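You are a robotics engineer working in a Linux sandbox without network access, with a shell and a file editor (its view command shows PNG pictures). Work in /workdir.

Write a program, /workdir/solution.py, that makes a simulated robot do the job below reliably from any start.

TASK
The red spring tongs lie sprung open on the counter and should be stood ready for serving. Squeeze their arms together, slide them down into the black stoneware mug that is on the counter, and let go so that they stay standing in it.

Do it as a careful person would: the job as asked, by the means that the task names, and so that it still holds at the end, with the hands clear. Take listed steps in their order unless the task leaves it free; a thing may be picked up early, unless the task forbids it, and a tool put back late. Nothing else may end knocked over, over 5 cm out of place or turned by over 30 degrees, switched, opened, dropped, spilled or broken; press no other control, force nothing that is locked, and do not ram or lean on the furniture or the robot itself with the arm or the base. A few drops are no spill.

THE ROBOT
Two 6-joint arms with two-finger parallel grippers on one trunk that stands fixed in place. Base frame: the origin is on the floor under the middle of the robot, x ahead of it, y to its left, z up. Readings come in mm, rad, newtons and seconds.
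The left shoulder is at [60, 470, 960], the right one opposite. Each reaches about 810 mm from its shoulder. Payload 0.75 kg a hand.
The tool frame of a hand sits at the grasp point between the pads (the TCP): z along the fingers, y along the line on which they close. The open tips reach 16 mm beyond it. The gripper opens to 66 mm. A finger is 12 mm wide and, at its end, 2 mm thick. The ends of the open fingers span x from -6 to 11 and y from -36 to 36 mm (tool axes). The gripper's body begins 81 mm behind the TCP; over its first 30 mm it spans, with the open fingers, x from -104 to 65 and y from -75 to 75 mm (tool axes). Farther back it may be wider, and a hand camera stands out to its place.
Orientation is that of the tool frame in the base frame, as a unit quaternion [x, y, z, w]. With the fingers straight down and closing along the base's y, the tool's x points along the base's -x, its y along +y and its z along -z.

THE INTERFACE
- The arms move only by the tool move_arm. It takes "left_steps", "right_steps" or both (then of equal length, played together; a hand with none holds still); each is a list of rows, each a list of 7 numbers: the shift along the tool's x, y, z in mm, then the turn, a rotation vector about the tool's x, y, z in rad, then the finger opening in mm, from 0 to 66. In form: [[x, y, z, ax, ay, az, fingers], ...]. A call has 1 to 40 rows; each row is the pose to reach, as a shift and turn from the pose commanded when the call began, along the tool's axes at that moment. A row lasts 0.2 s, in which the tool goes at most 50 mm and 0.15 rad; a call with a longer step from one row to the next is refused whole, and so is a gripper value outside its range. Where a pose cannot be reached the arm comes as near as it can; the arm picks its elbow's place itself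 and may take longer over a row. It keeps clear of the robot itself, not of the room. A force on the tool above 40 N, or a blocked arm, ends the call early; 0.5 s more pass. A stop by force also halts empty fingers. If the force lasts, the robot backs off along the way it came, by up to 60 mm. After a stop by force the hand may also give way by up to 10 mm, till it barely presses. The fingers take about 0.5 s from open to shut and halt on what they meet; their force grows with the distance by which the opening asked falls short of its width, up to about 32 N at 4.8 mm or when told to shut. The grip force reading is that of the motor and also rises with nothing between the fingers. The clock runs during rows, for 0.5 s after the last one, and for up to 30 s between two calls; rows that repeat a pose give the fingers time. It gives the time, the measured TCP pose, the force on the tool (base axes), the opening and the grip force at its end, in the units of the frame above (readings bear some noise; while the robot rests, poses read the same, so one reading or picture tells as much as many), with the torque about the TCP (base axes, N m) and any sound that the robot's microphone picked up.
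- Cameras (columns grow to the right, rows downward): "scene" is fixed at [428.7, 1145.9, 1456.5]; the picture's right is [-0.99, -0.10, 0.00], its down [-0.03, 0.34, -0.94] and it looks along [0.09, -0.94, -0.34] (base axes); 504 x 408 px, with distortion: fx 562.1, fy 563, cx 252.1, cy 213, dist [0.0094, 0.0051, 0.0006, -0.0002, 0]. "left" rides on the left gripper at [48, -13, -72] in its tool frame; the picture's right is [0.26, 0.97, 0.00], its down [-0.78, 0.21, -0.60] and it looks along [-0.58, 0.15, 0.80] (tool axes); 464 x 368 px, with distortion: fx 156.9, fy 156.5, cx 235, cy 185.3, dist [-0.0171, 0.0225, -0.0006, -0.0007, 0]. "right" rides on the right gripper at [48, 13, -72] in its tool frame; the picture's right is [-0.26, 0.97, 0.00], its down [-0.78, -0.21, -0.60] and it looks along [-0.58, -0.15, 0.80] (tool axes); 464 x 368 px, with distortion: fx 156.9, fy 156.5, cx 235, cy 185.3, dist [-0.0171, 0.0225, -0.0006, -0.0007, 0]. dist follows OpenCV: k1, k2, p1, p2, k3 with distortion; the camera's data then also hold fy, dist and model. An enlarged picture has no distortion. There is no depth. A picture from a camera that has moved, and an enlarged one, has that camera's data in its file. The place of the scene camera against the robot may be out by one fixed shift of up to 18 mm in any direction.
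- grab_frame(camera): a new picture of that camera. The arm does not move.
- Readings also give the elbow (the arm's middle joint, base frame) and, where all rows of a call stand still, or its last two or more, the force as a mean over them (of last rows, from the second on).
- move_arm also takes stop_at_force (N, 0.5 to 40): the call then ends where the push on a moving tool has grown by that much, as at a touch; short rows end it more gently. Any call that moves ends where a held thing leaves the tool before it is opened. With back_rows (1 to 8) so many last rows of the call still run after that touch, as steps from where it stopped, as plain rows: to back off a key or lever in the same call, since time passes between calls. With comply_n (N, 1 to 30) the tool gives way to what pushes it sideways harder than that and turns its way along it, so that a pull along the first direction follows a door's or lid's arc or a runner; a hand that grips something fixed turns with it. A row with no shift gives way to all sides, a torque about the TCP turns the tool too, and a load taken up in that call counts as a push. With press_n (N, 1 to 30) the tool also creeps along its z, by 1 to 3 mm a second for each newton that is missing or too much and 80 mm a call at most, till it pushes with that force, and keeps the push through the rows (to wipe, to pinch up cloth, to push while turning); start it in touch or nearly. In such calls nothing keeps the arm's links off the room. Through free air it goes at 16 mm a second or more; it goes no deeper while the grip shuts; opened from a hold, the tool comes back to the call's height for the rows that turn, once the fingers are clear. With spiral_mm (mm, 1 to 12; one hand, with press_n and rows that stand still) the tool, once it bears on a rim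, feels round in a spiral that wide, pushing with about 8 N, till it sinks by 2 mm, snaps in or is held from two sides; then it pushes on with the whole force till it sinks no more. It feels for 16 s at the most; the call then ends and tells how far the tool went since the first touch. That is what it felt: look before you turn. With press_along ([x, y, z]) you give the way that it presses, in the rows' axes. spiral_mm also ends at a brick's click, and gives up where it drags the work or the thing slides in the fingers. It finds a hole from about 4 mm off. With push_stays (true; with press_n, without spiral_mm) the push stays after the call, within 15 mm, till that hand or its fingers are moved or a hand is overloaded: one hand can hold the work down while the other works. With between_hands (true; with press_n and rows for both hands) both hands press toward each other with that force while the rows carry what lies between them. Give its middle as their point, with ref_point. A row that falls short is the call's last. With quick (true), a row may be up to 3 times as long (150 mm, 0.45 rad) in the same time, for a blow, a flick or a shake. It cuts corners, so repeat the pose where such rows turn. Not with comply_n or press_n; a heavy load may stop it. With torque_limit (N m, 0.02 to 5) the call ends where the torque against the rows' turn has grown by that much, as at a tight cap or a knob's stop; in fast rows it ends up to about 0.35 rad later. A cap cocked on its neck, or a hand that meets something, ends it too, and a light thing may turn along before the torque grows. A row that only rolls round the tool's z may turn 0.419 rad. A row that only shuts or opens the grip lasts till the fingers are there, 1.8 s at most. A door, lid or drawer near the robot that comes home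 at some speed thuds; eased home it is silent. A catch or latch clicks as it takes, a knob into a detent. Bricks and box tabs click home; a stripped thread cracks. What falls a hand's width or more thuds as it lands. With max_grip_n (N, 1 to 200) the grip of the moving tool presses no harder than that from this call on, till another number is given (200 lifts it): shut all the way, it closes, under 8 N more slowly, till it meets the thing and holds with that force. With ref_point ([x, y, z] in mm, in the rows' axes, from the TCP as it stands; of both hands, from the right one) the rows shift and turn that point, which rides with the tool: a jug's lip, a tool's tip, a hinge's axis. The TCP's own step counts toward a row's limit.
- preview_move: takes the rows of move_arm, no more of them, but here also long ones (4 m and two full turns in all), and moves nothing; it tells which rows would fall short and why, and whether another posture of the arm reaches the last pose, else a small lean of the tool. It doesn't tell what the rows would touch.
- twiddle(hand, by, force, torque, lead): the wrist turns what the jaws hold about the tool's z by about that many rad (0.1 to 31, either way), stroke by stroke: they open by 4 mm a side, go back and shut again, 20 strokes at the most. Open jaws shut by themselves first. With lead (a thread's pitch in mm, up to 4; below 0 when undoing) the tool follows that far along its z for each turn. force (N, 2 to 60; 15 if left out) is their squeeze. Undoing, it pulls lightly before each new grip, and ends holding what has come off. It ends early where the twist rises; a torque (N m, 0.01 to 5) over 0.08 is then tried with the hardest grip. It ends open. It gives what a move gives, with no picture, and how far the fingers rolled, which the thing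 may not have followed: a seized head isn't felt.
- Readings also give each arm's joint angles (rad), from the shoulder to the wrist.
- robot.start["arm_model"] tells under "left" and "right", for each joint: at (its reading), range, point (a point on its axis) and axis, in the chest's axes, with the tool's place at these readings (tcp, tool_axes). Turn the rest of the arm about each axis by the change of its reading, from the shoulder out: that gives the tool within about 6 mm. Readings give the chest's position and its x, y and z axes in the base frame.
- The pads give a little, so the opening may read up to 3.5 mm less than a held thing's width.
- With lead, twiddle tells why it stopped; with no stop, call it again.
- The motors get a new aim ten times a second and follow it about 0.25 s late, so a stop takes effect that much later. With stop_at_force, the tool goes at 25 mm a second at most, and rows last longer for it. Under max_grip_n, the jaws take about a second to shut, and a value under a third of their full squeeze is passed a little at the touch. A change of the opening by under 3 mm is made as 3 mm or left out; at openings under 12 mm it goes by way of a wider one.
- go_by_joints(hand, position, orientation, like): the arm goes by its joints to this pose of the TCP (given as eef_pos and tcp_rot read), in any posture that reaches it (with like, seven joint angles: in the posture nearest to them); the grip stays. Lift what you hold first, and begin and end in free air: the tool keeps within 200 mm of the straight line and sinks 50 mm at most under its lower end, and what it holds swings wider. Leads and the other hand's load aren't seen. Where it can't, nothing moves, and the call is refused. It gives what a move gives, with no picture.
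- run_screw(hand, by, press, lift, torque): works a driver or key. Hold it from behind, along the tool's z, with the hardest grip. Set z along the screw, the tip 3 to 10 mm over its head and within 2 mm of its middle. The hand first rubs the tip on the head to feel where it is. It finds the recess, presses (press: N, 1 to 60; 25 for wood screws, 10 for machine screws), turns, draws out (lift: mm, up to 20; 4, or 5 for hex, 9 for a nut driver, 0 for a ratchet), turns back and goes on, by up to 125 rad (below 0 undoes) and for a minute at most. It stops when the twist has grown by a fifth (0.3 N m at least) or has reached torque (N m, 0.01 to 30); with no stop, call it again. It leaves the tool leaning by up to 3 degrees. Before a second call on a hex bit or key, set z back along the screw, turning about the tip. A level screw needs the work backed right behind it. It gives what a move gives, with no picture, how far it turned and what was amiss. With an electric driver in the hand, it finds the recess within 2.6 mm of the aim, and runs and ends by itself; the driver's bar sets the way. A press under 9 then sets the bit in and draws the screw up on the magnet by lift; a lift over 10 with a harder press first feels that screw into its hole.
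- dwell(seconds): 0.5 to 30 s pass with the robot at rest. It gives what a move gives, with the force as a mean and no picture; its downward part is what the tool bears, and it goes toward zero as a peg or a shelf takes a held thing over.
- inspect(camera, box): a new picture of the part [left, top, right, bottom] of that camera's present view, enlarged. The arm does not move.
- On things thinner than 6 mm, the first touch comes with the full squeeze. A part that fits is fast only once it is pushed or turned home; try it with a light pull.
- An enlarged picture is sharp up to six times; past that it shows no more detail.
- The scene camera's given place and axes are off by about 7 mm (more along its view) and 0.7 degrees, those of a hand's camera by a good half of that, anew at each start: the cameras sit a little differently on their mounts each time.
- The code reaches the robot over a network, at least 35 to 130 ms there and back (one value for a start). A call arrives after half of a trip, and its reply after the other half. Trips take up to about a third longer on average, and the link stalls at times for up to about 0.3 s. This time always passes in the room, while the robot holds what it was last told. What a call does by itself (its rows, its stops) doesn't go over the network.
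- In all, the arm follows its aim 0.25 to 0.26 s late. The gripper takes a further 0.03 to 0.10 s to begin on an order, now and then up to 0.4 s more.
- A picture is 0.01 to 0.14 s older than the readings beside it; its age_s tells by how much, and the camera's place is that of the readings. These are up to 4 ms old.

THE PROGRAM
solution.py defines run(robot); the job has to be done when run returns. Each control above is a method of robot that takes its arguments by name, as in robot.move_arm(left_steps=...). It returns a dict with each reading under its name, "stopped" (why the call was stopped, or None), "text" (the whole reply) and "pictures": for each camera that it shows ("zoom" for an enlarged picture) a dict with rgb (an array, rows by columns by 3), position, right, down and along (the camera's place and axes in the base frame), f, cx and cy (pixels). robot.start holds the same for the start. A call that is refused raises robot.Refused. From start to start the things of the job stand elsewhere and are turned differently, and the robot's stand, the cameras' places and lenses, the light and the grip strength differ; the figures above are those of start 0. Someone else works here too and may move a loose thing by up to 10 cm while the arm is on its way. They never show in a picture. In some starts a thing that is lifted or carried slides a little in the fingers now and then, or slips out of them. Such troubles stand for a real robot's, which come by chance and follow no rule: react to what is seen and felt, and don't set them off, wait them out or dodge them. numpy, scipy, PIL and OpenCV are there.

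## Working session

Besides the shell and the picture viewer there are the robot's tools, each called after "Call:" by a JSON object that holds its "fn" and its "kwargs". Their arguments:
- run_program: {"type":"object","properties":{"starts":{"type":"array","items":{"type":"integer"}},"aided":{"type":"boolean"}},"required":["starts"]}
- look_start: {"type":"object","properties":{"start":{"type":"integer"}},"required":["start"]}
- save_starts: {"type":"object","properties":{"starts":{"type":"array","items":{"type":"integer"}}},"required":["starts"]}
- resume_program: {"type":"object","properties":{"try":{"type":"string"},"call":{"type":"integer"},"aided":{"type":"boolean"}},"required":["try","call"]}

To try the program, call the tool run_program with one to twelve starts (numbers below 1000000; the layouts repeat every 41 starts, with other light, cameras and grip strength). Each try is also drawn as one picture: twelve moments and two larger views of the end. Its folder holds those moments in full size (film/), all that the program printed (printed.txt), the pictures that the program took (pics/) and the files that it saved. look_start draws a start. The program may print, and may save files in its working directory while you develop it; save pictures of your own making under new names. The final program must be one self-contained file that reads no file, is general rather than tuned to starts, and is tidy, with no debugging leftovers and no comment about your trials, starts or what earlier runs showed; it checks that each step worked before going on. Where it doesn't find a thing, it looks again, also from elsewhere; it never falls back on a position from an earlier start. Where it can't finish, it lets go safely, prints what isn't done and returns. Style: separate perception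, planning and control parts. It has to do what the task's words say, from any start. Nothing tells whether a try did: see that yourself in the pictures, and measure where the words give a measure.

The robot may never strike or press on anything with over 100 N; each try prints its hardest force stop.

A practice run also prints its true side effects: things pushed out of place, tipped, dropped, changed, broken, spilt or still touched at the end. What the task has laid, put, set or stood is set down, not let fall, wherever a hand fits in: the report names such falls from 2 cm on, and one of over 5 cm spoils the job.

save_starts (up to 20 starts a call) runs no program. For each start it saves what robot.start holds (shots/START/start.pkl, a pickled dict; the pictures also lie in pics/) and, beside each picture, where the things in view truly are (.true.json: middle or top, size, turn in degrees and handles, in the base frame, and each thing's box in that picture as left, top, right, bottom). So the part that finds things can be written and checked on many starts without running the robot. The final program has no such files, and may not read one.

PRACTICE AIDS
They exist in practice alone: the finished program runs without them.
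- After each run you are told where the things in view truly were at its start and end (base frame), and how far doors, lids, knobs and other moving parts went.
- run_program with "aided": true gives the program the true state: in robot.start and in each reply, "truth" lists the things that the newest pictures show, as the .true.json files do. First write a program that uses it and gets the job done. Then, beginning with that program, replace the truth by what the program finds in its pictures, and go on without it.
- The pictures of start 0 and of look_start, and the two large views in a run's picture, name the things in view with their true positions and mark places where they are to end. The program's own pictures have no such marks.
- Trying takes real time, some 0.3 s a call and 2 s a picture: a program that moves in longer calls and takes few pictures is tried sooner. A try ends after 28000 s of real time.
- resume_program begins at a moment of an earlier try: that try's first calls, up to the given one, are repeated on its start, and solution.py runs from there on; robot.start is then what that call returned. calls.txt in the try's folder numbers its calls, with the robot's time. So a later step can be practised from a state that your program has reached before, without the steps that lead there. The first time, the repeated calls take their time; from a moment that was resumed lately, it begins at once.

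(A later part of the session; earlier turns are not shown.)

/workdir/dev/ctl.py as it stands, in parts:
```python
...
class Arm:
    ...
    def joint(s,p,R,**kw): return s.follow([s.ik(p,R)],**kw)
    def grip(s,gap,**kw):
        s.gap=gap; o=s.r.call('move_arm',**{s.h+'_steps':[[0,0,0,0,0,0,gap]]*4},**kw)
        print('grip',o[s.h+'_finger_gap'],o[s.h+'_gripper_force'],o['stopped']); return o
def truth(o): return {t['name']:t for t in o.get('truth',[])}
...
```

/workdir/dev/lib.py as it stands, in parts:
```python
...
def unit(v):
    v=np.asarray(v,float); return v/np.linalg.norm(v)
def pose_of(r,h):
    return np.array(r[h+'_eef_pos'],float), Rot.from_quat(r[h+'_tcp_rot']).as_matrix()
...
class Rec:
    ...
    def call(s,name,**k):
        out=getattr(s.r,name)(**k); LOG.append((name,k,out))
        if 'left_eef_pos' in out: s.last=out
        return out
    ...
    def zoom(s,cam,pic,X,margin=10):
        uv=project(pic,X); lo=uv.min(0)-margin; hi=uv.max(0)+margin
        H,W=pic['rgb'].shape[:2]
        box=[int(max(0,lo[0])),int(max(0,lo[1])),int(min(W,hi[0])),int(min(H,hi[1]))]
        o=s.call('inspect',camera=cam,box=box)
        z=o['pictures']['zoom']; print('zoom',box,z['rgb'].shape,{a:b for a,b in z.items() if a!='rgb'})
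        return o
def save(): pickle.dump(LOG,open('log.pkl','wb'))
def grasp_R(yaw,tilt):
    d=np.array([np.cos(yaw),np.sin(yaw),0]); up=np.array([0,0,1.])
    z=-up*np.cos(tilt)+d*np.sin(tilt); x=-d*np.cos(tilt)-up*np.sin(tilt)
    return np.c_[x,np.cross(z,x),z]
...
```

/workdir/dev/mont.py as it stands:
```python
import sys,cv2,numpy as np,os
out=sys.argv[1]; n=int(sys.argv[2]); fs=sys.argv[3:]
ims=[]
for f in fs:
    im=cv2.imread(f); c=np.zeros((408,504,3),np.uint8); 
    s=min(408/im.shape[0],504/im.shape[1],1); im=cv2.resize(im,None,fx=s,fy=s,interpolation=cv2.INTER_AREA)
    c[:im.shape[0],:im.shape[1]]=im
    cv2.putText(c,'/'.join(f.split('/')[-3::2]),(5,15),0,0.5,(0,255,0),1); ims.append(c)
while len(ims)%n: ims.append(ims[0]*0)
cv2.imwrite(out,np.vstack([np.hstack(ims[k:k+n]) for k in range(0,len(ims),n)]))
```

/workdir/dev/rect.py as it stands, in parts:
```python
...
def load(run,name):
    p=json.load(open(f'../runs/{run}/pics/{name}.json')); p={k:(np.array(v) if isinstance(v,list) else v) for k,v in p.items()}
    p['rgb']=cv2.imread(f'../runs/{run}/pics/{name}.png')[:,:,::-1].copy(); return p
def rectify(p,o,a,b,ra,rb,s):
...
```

```bash
cd /workdir; grep -vE "^zoom" runs/007_start4/printed.txt | cut -c1-220; python3 dev/mont.py m.png 4 $(ls runs/007_start4/pics/*.png | grep -v 000_ | head -16);python3 dev/mont.py m2.png 4 $(ls runs/007_start4/pics/*.png | grep -v 000_ | tail -n +17)
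```

```text
move right [ 300. -400. 1150.] err [-2.8 -3.1  7.3] [ 0.1 -1.2 -0.2] dq [ -9. -17. -11.  -2.   8.  -6.] F [9.3, 2.6, 10.9] gap 65.9 0.1 None 4.4
move left [ 548.4  295.5 1083. ] err [ 0.1 -1.1 -5. ] [0.4 0.3 0. ] dq [-4.  4. 10.  7. -7. -2.] F [-15.8, 4.9, -6.1] gap 65.9 0.1 None 7.3
move left [ 573.   283.5 1007.8] err [ 0.7 -1.7 -1.6] [ 0.2  0.2 -0.3] dq [ -4.  10. -12.   2.   8.   1.] F [1.1, -0.6, 5.5] gap 65.9 0.1 None 9.1
move left [585.2 277.5 970.2] err [-0.7 -0.3 -0.4] [-0.2  0.2 -0.3] dq [ 2. -1.  3. -7.  0.  7.] F [1.4, -1.7, 5.2] gap 65.9 0.1 None 10.5
move left [594.5 273.  942. ] err [ 0.   2.3 -1.9] [0.3 0.2 0.5] dq [ 2.  3.  1.  7.  2. -9.] F [-12.7, 4.6, 0.2] gap 65.9 0.0 None 11.9
move left [594.5 273.  942. ] err [ 0.  -0.9 -0.7] [-0.3  0.2 -0.5] dq [  0.   3.  -2. -11.  -0.  12.] F [-11.1, 3.5, -2.9] gap 65.9 0.1 None 13.1
grip 11.2 20.5 None
{'name': 'tongs', 'centre': [600.0, 269.0, 935.0], 'size': [269.0, 45.0, 30.0], 'yaw': -35.0, 'tilt': 1, 'foot_top_z': [920.0, 951.0], 'handles': [[565.0, 275.0, 936.0]]}
move left [ 565.1  271.7 1061.9] err [-0.3  1.1 -4.3] [0.2 0.5 0. ] dq [ 2.  4.  9.  1. -2.  2.] F [1.7, -0.2, -9.3] gap 11.2 19.9 None 17.5
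{'name': 'tongs', 'centre': [569.0, 269.0, 1051.0], 'size': [269.0, 45.0, 30.0], 'yaw': -35.0, 'tilt': 1, 'foot_top_z': [1035.0, 1066.0], 'handles': [[535.0, 275.0, 1051.0]]}
(np.float64(4.156158727722833), array([[ 1.16977778e-01, -9.39692621e-01,  3.21393805e-01],
       [-3.21393805e-01, -3.42020143e-01, -8.83022222e-01],
       [ 9.39692621e-01,  1.15079156e-16, -3.42020143e-01]]), -70, array([-0.64442153,  0.45836015,  0.91197266, -0.8061909 ,  0.79044619,
       -2.289605  ]))
move right [ 360.6 -151.3 1168.9] err [ 3.5  3.  -7.3] [-0.3  0.9 -0.1] dq [-5. 19. -0. 12. -3. -5.] F [-4.4, -5.6, -3.9] gap 65.9 0.0 None 21.0
move left [ 508.    5. 1214.] err [-1.9 -0.3  4.3] [-0.1 -0.6  0.2] dq [ -5.  -8.   4.   8. -10.  -3.] F [-4.8, 5.3, -2.9] gap 11.2 19.2 None 30.6
move left [ 508.    5. 1179.] err [ 2.9 -0.3 -7.4] [ 0.8  0.4 -0. ] dq [ 2. 13. -6. 10.  5. -4.] F [21.2, -15.5, 6.2] gap 11.2 19.8 None 32.0
{'name': 'tongs', 'centre': [521.0, -3.0, 1175.0], 'size': [269.0, 45.0, 30.0], 'yaw': -15.0, 'tilt': 96, 'foot_top_z': [1038.0, 1312.0], 'handles': [[529.0, 4.0, 1208.0]]}
move left [ 508.    5. 1124.] err [-2.6 -0.6 -1.3] [-0.3  0.3 -0.1] dq [ -4.  -6.  15. -20.  -9.  15.] F [19.4, -13.5, 2.3] gap 11.2 19.4 None 33.5
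{'name': 'tongs', 'centre': [517.0, -2.0, 1126.0], 'size': [269.0, 45.0, 30.0], 'yaw': -19.0, 'tilt': 97, 'foot_top_z': [989.0, 1263.0], 'handles': [[525.0, 5.0, 1159.0]]}
move left [ 508.    5. 1074.] err [1.1 2.5 7.2] [ 0.1 -0.6  0.3] dq [  2. -10.  -3.  15.  -3. -10.] F [1.0, -0.8, 3.7] gap 11.2 19.9 None 35.3
{'name': 'tongs', 'centre': [522.0, 1.0, 1084.0], 'size': [269.0, 45.0, 30.0], 'yaw': -15.0, 'tilt': 97, 'foot_top_z': [946.0, 1221.0], 'handles': [[529.0, 8.0, 1117.0]]}
move left [ 508.    5. 1064.] err [-2.3 -2.8  2.9] [-0.3 -0.1 -0.2] dq [-7. -0. -3. -4. -1.  2.] F [2.0, 0.2, 5.0] gap 11.2 19.7 None 36.6
{'name': 'tongs', 'centre': [519.0, -4.0, 1069.0], 'size': [269.0, 45.0, 30.0], 'yaw': -10.0, 'tilt': 95, 'foot_top_z': [932.0, 1206.0], 'handles': [[527.0, 2.0, 1103.0]]}
grip 65.9 0.0 None
move left [ 474.    91.  1100.3] err [2.7 3.  0.7] [-0.1  0.4  0.1] dq [ 9.  3. -7.  5. 10. -9.] F [14.5, -8.6, -0.4] gap 65.9 0.0 None 41.2
{'name': 'tongs', 'centre': [491.0, -42.0, 1062.0], 'size': [269.0, 45.0, 30.0], 'yaw': 88.0, 'tilt': 67, 'foot_top_z': [932.0, 1192.0], 'handles': [[505.0, -55.0, 1091.0]]}
```

View /workdir/m.png

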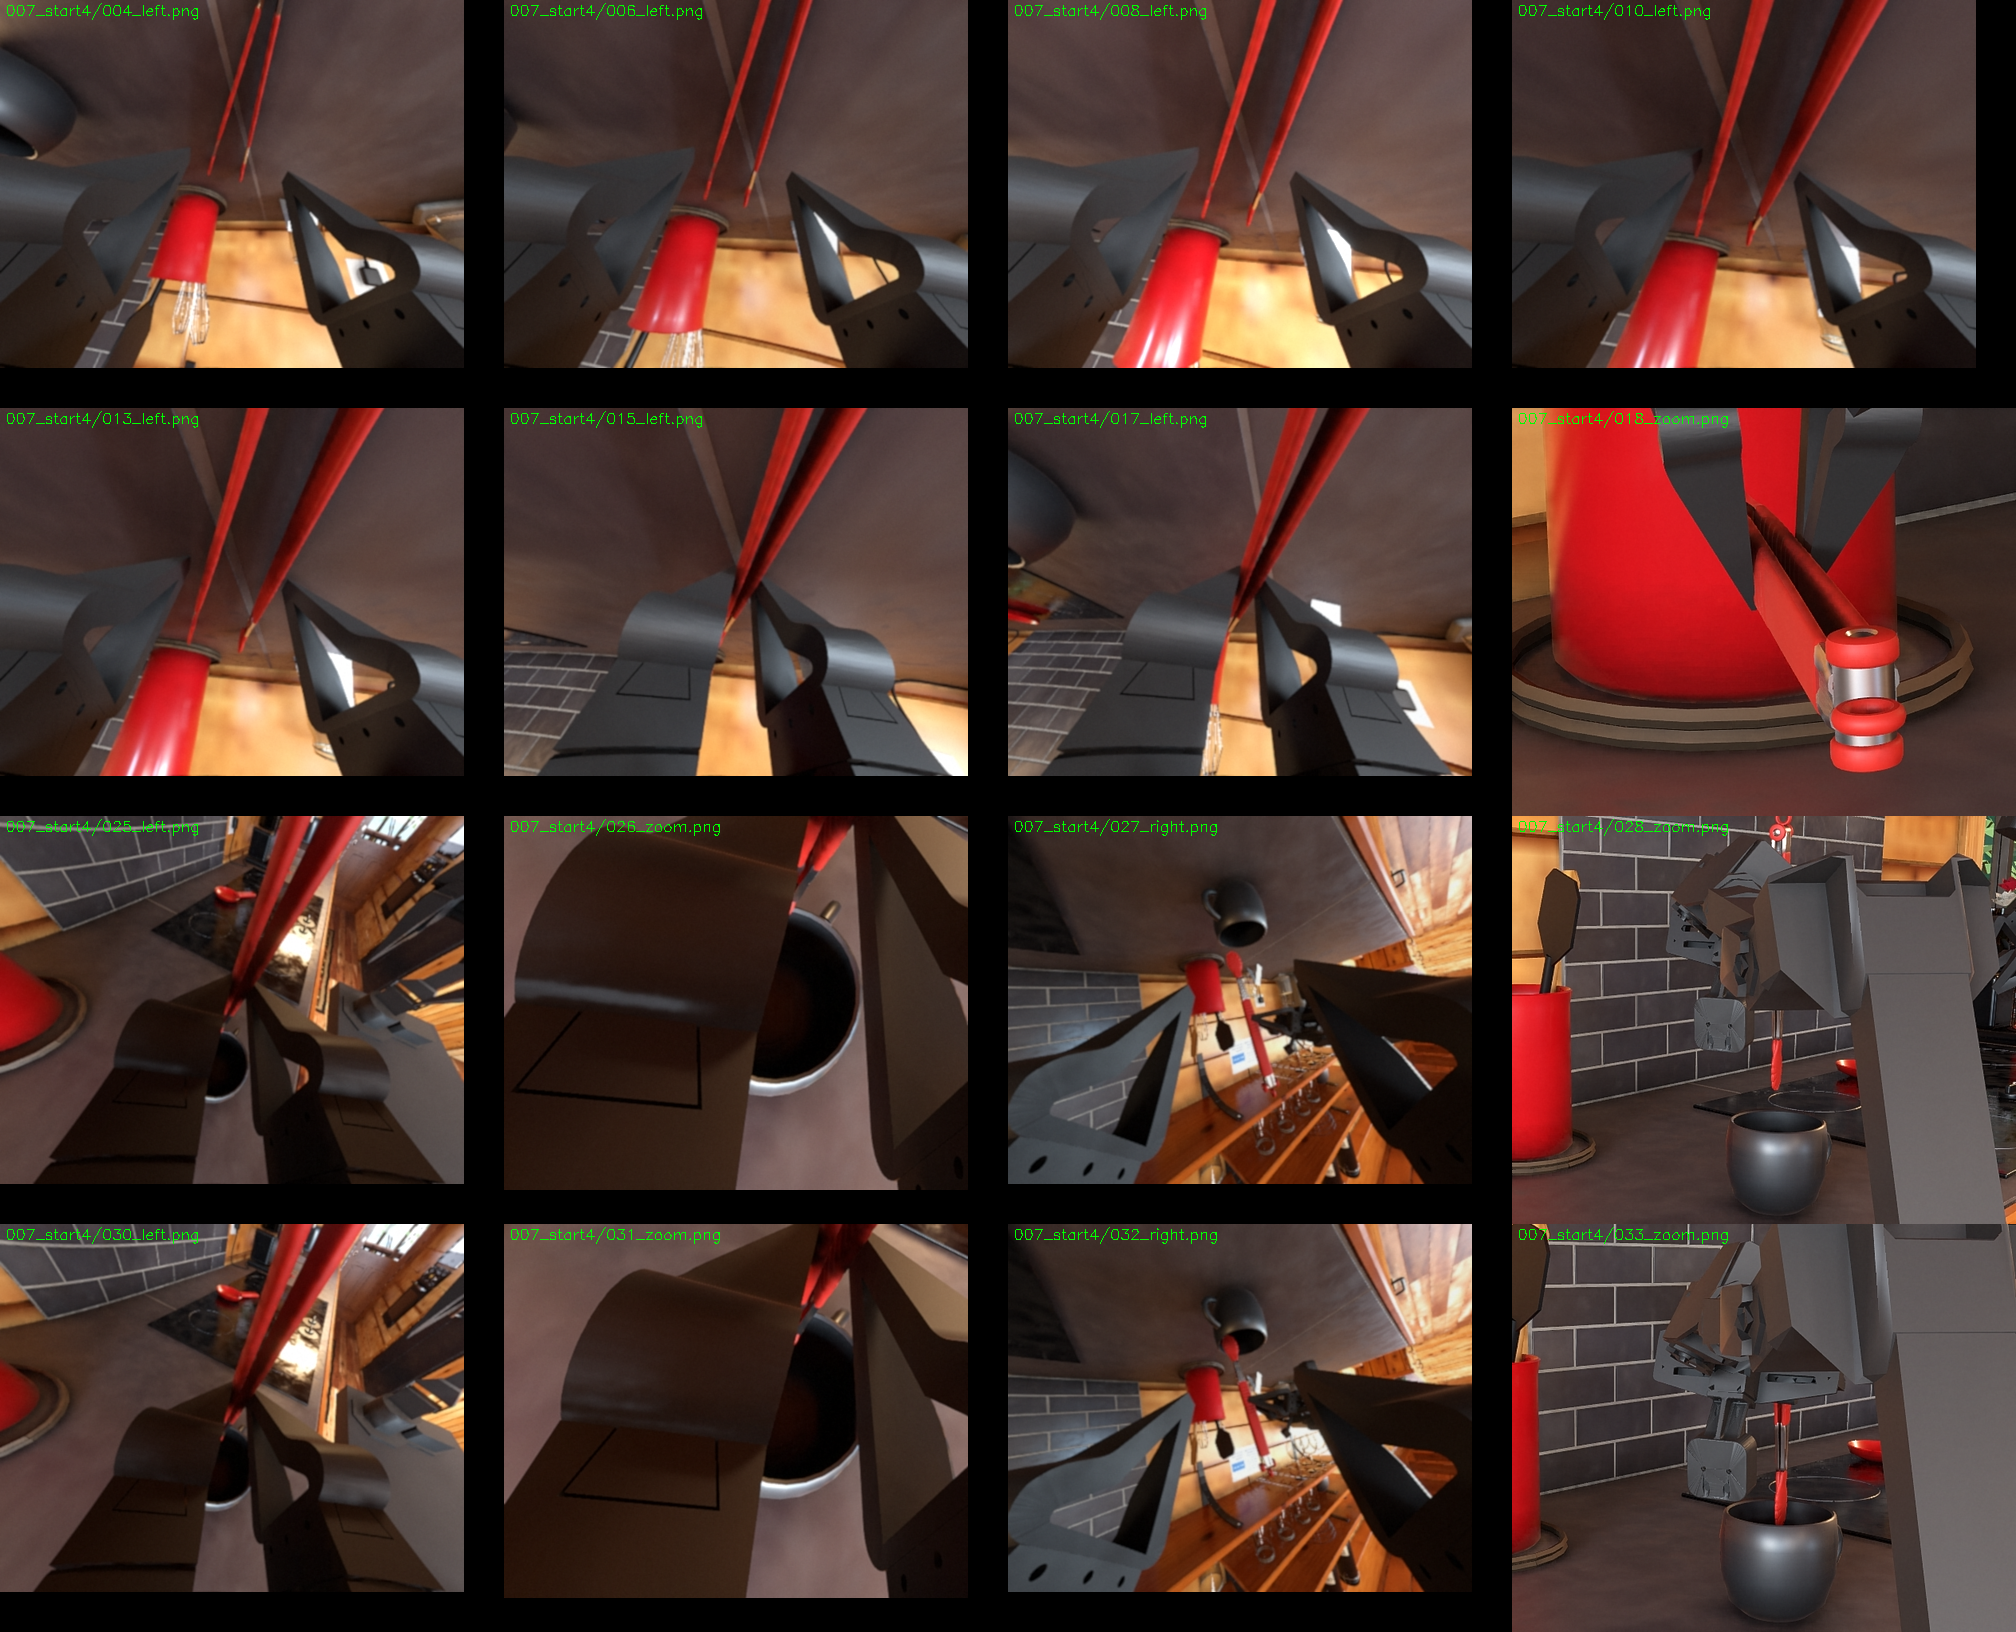

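View /workdir/m2.png

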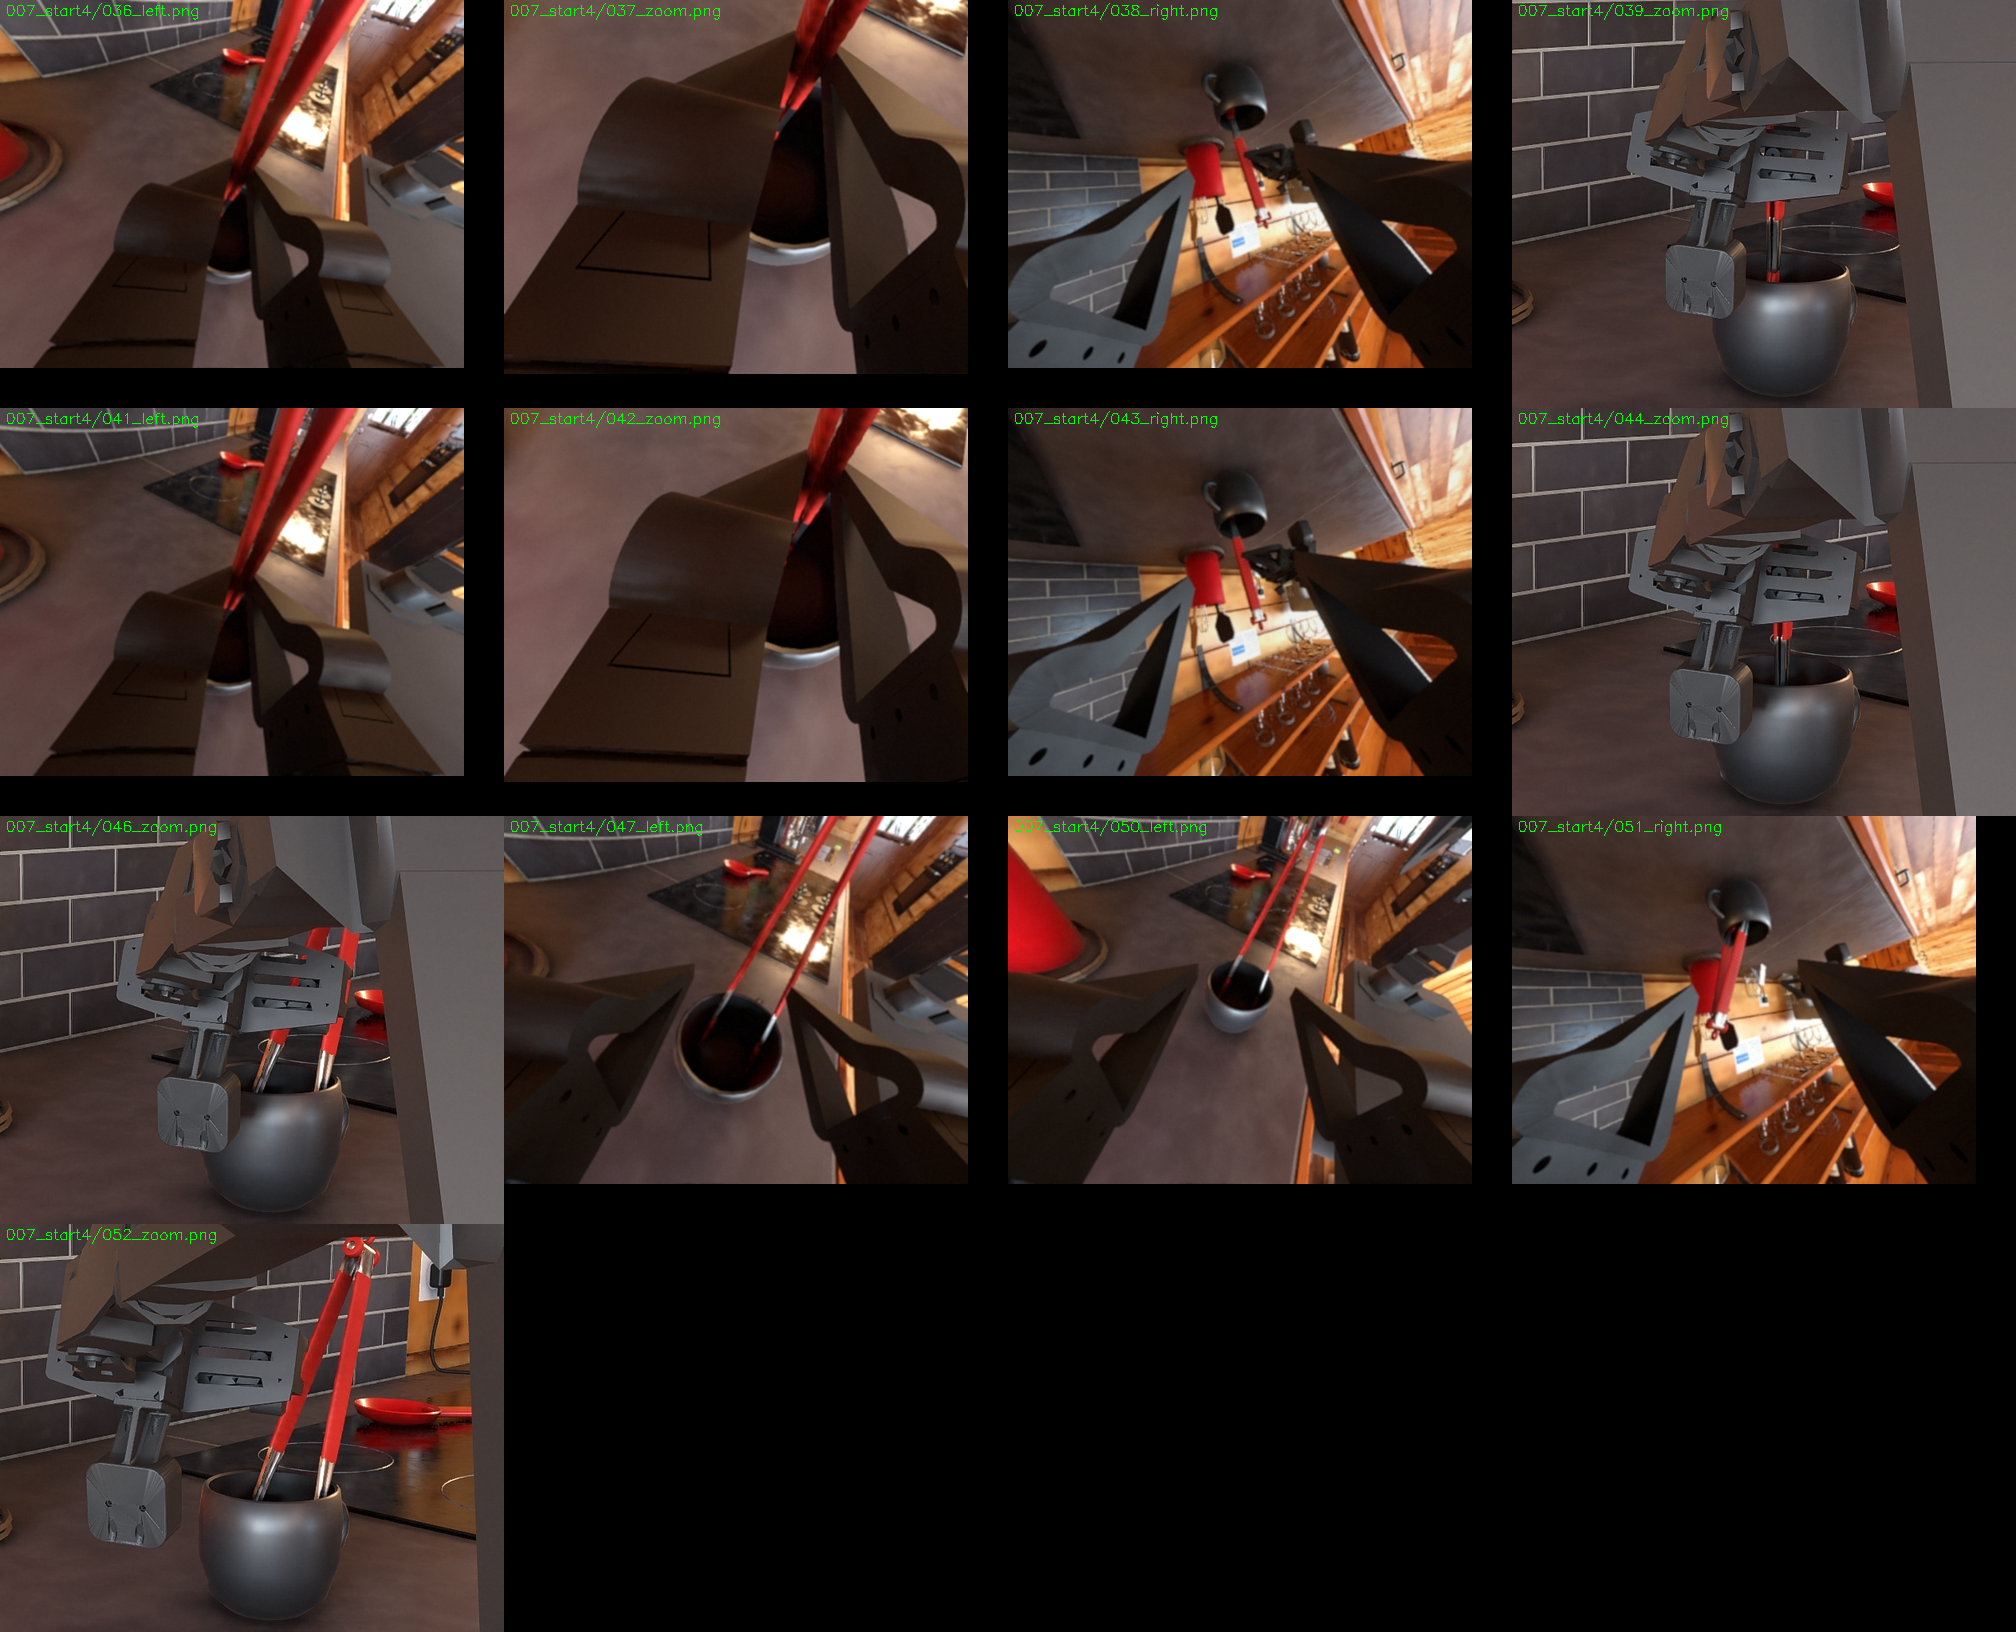

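```bash
cd /workdir/dev; cat > e4.py <<'E'
def run(robot):
    r=Rec(robot)
    try:
        A={h:Arm(r,h) for h in ('left','right')}; a=A['left']; b=A['right']
        T=truth(robot.start); sc=robot.start['pictures']['scene']
        y=np.radians(T['stoneware mug']['yaw']); m=np.array(T['stoneware mug']['centre'])-17*np.array([np.cos(y),np.sin(y),0]); m[2]=920
        r.zoom('scene',sc,[m+[70,70,0],m-[70,70,0],m+[70,-70,100],m+[-70,70,100]],2)
        t=T['tongs']; c=np.array(t['centre']); d=np.array([np.cos(np.radians(t['yaw'])),np.sin(np.radians(t['yaw'])),0])
        r.zoom('scene',sc,[c+d*140,c-d*140],12)
        b.joint(np.array([300,-400,1150.]),grasp_R(0.3,0.2))
        p=np.array([430,200,1060.]); v=p-sc['position']; az=np.arctan2(v[1],v[0])
        b.joint(np.array([150,-850,1200.]),grasp_R(-1,0.2))
        for yaw,gap in ((az-np.pi/2,66),(az-np.pi,66),(az-np.pi,0)):
            a.joint(p,grasp_R(yaw,0)); a.grip(gap)
            r.zoom('scene',sc,[p+[130,0,230],p+[-130,0,-20]],2)
            r.call('grab_frame',camera='left')
    finally: save()
E
cat lib.py ctl.py e4.py > ../solution.py
```

```text
(no output)
```

Call:
{"fn": "run_program", "kwargs": {"starts": [23], "aided": true}}

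```text
start 23: the program ran to its end; ended at 27 s after 16 calls; force stops 0; side effects: none; picture: runs/008_start23/film.png
truly, at the start (base frame, mm): tongs middle [495.0, 88.0, 935.0], turned 180.0 degrees; stoneware mug middle [490.0, -159.0, 966.0], turned -152.0 degrees; pod drawer middle [744.0, 693.0, 1194.0], slid to 0.0 (shut 0.0, open 85.0); coffee drawer middle [536.0, 602.0, 747.0], slid to 0.0 (shut 0.0, open 420.0)
truly, at the end (base frame, mm): tongs middle [495.0, 88.0, 935.0], turned 180.0 degrees; tent card middle [785.0, 217.0, 968.0], turned -118.0 degrees; stoneware mug middle [490.0, -159.0, 966.0], turned -152.0 degrees; right front burner knob middle [430.0, -835.0, 935.0], turned to 0.0 degrees (shut 0.0, open 240.0); top cutlery drawer middle [536.0, 10.0, 718.0], slid to 0.0 (shut 0.0, open 420.0); turner middle [808.0, 29.0, 1098.0], turned 169.0 degrees; left front burner knob middle [430.0, -725.0, 935.0], turned to 0.0 degrees (shut 0.0, open 240.0)
truly, parts that move: pod drawer slides from 0 (shut) to 85 (open) mm: 0 at the start, 0 to 0 on the way, 0 at the end; coffee drawer slides from 0 (shut) to 420 (open) mm: 0 at the start, 0 to 0 on the way, 0 at the end; top cutlery drawer slides from 0 (shut) to 420 (open) mm: 0 at the start, 0 to 0 on the way, 0 at the end; right front burner knob turns from 0 (shut) to 240 (open) degrees: 0 at the start, 0 to 0 on the way, 0 at the end; left front burner knob turns from 0 (shut) to 240 (open) degrees: 0 at the start, 0 to 0 on the way, 0 at the end
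zoom [287, 260, 471, 408] (408, 504, 3) {'position': array([ 268.7, -594.6, 1311.6]), 'right': array([ 0.9727, -0.2321,  0.    ]), 'down': array([-0.091 , -0.3812, -0.92  ]), 'along': array([ 0.2135,  0.8949, -0.3919]), 'f': 1449.1, 'cx': -95.6, 'cy': -126.6, 'age_s': 0.087}
zoom [189, 234, 389, 278] (408, 504, 3) {'position': array([ 268.7, -594.6, 1311.6]), 'right': array([ 0.9727, -0.2321,  0.    ]), 'down': array([-0.091 , -0.3812, -0.92  ]), 'along': array([ 0.2135,  0.8949, -0.3919]), 'f': 1332.2, 'cx': 159.0, 'cy': 95.9, 'age_s': 0.063}
move right [ 300. -400. 1150.] err [-0.6  0.6  1.8] [ 0.1 -0.5  0.2] dq [ 4. -5. -3. -2.  1.  2.] F [10.2, 4.6, 11.9] gap 66.0 0.0 None 3.3
move right [ 150. -850. 1200.] err [1.  3.  4.3] [-0.7  0.9 -0.2] dq [ 14.  -7.  -8. -23.   6.   8.] F [-3.0, 18.3, -20.1] gap 66.0 0.1 None 8.9
move left [ 430.  200. 1060.] err [ 0.5 -0.2 -0.1] [-1.  -0.1  0.1] dq [  7.  -8.  12. -14. -14.   4.] F [-13.0, 10.0, -7.4] gap 66.0 0.0 None 14.6
grip 66.0 0.1 None
zoom [151, 1, 321, 179] (408, 504, 3) {'position': array([ 268.7, -594.6, 1311.6]), 'right': array([ 0.9727, -0.2321,  0.    ]), 'down': array([-0.091 , -0.3812, -0.92  ]), 'along': array([ 0.2135,  0.8949, -0.3919]), 'f': 1215.2, 'cx': 288.9, 'cy': 486.2, 'age_s': 0.08}
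move left [ 430.  200. 1060.] err [1.7 0.4 1.5] [ 0.5 -0.   0. ] dq [ -0.  10. -21.   7.  17.   2.] F [4.2, -2.6, 5.5] gap 66.0 0.1 None 21.9
grip 66.0 0.0 None
zoom [151, 1, 321, 179] (408, 504, 3) {'position': array([ 268.7, -594.6, 1311.6]), 'right': array([ 0.9727, -0.2321,  0.    ]), 'down': array([-0.091 , -0.3812, -0.92  ]), 'along': array([ 0.2135,  0.8949, -0.3919]), 'f': 1215.2, 'cx': 288.9, 'cy': 486.2, 'age_s': 0.1}
move left [ 430.  200. 1060.] err [-0.8  0.  -2.6] [0.3 0.5 0. ] dq [-0.  4.  2. -0.  5. -0.] F [20.5, -14.6, 7.2] gap 66.0 0.0 None 24.9
grip 0.0 22.7 None
zoom [151, 1, 321, 179] (408, 504, 3) {'position': array([ 268.7, -594.6, 1311.6]), 'right': array([ 0.9727, -0.2321,  0.    ]), 'down': array([-0.091 , -0.3812, -0.92  ]), 'along': array([ 0.2135,  0.8949, -0.3919]), 'f': 1215.2, 'cx': 288.9, 'cy': 486.2, 'age_s': 0.101}
```

```bash
cd /workdir/dev; cat > an4.py <<'E'
from rect import *
L=pickle.load(open('../runs/008_start23/log.pkl','rb'))
Z=[];last=None
for n,k,o in L:
    if 'left_eef_pos' in o: last=o
    if n=='inspect': Z.append((o['pictures']['zoom'],pose_of(last,'left')))
p=Z[0][0]; y=np.radians(-152); m=np.array([490,-159,920.])-17*np.array([np.cos(y),np.sin(y),0]); v=unit((m-p['position'])*[1,1,0]); a=np.array([v[1],-v[0],0])
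i1=rectify(p,m,a,np.array([0,0,-1.]),(-90,80),(-130,30),4)
i2=rectify(Z[1][0],np.array([527+83,103-20,935.]),np.array([-1.,0,0]),np.array([0,0,-1.]),(-50,290),(-50,30),4)
out=np.zeros((640+320,1360+600,3),np.uint8); out[:640,:680]=i1; out[640:,:1360]=i2
p,(t,R)=Z[2]; out[:640,680:680+600]=rectify(p,t,R[:,0],R[:,2],(-140,100),(-216,40),2.5)
p,(t,R)=Z[3]; out[:640,1280:1280+600]=rectify(p,t,R[:,1],R[:,2],(-120,120),(-216,40),2.5)
cv2.imwrite('../m.png',out)
E
python3 an4.py
```

```text
(no output)
```

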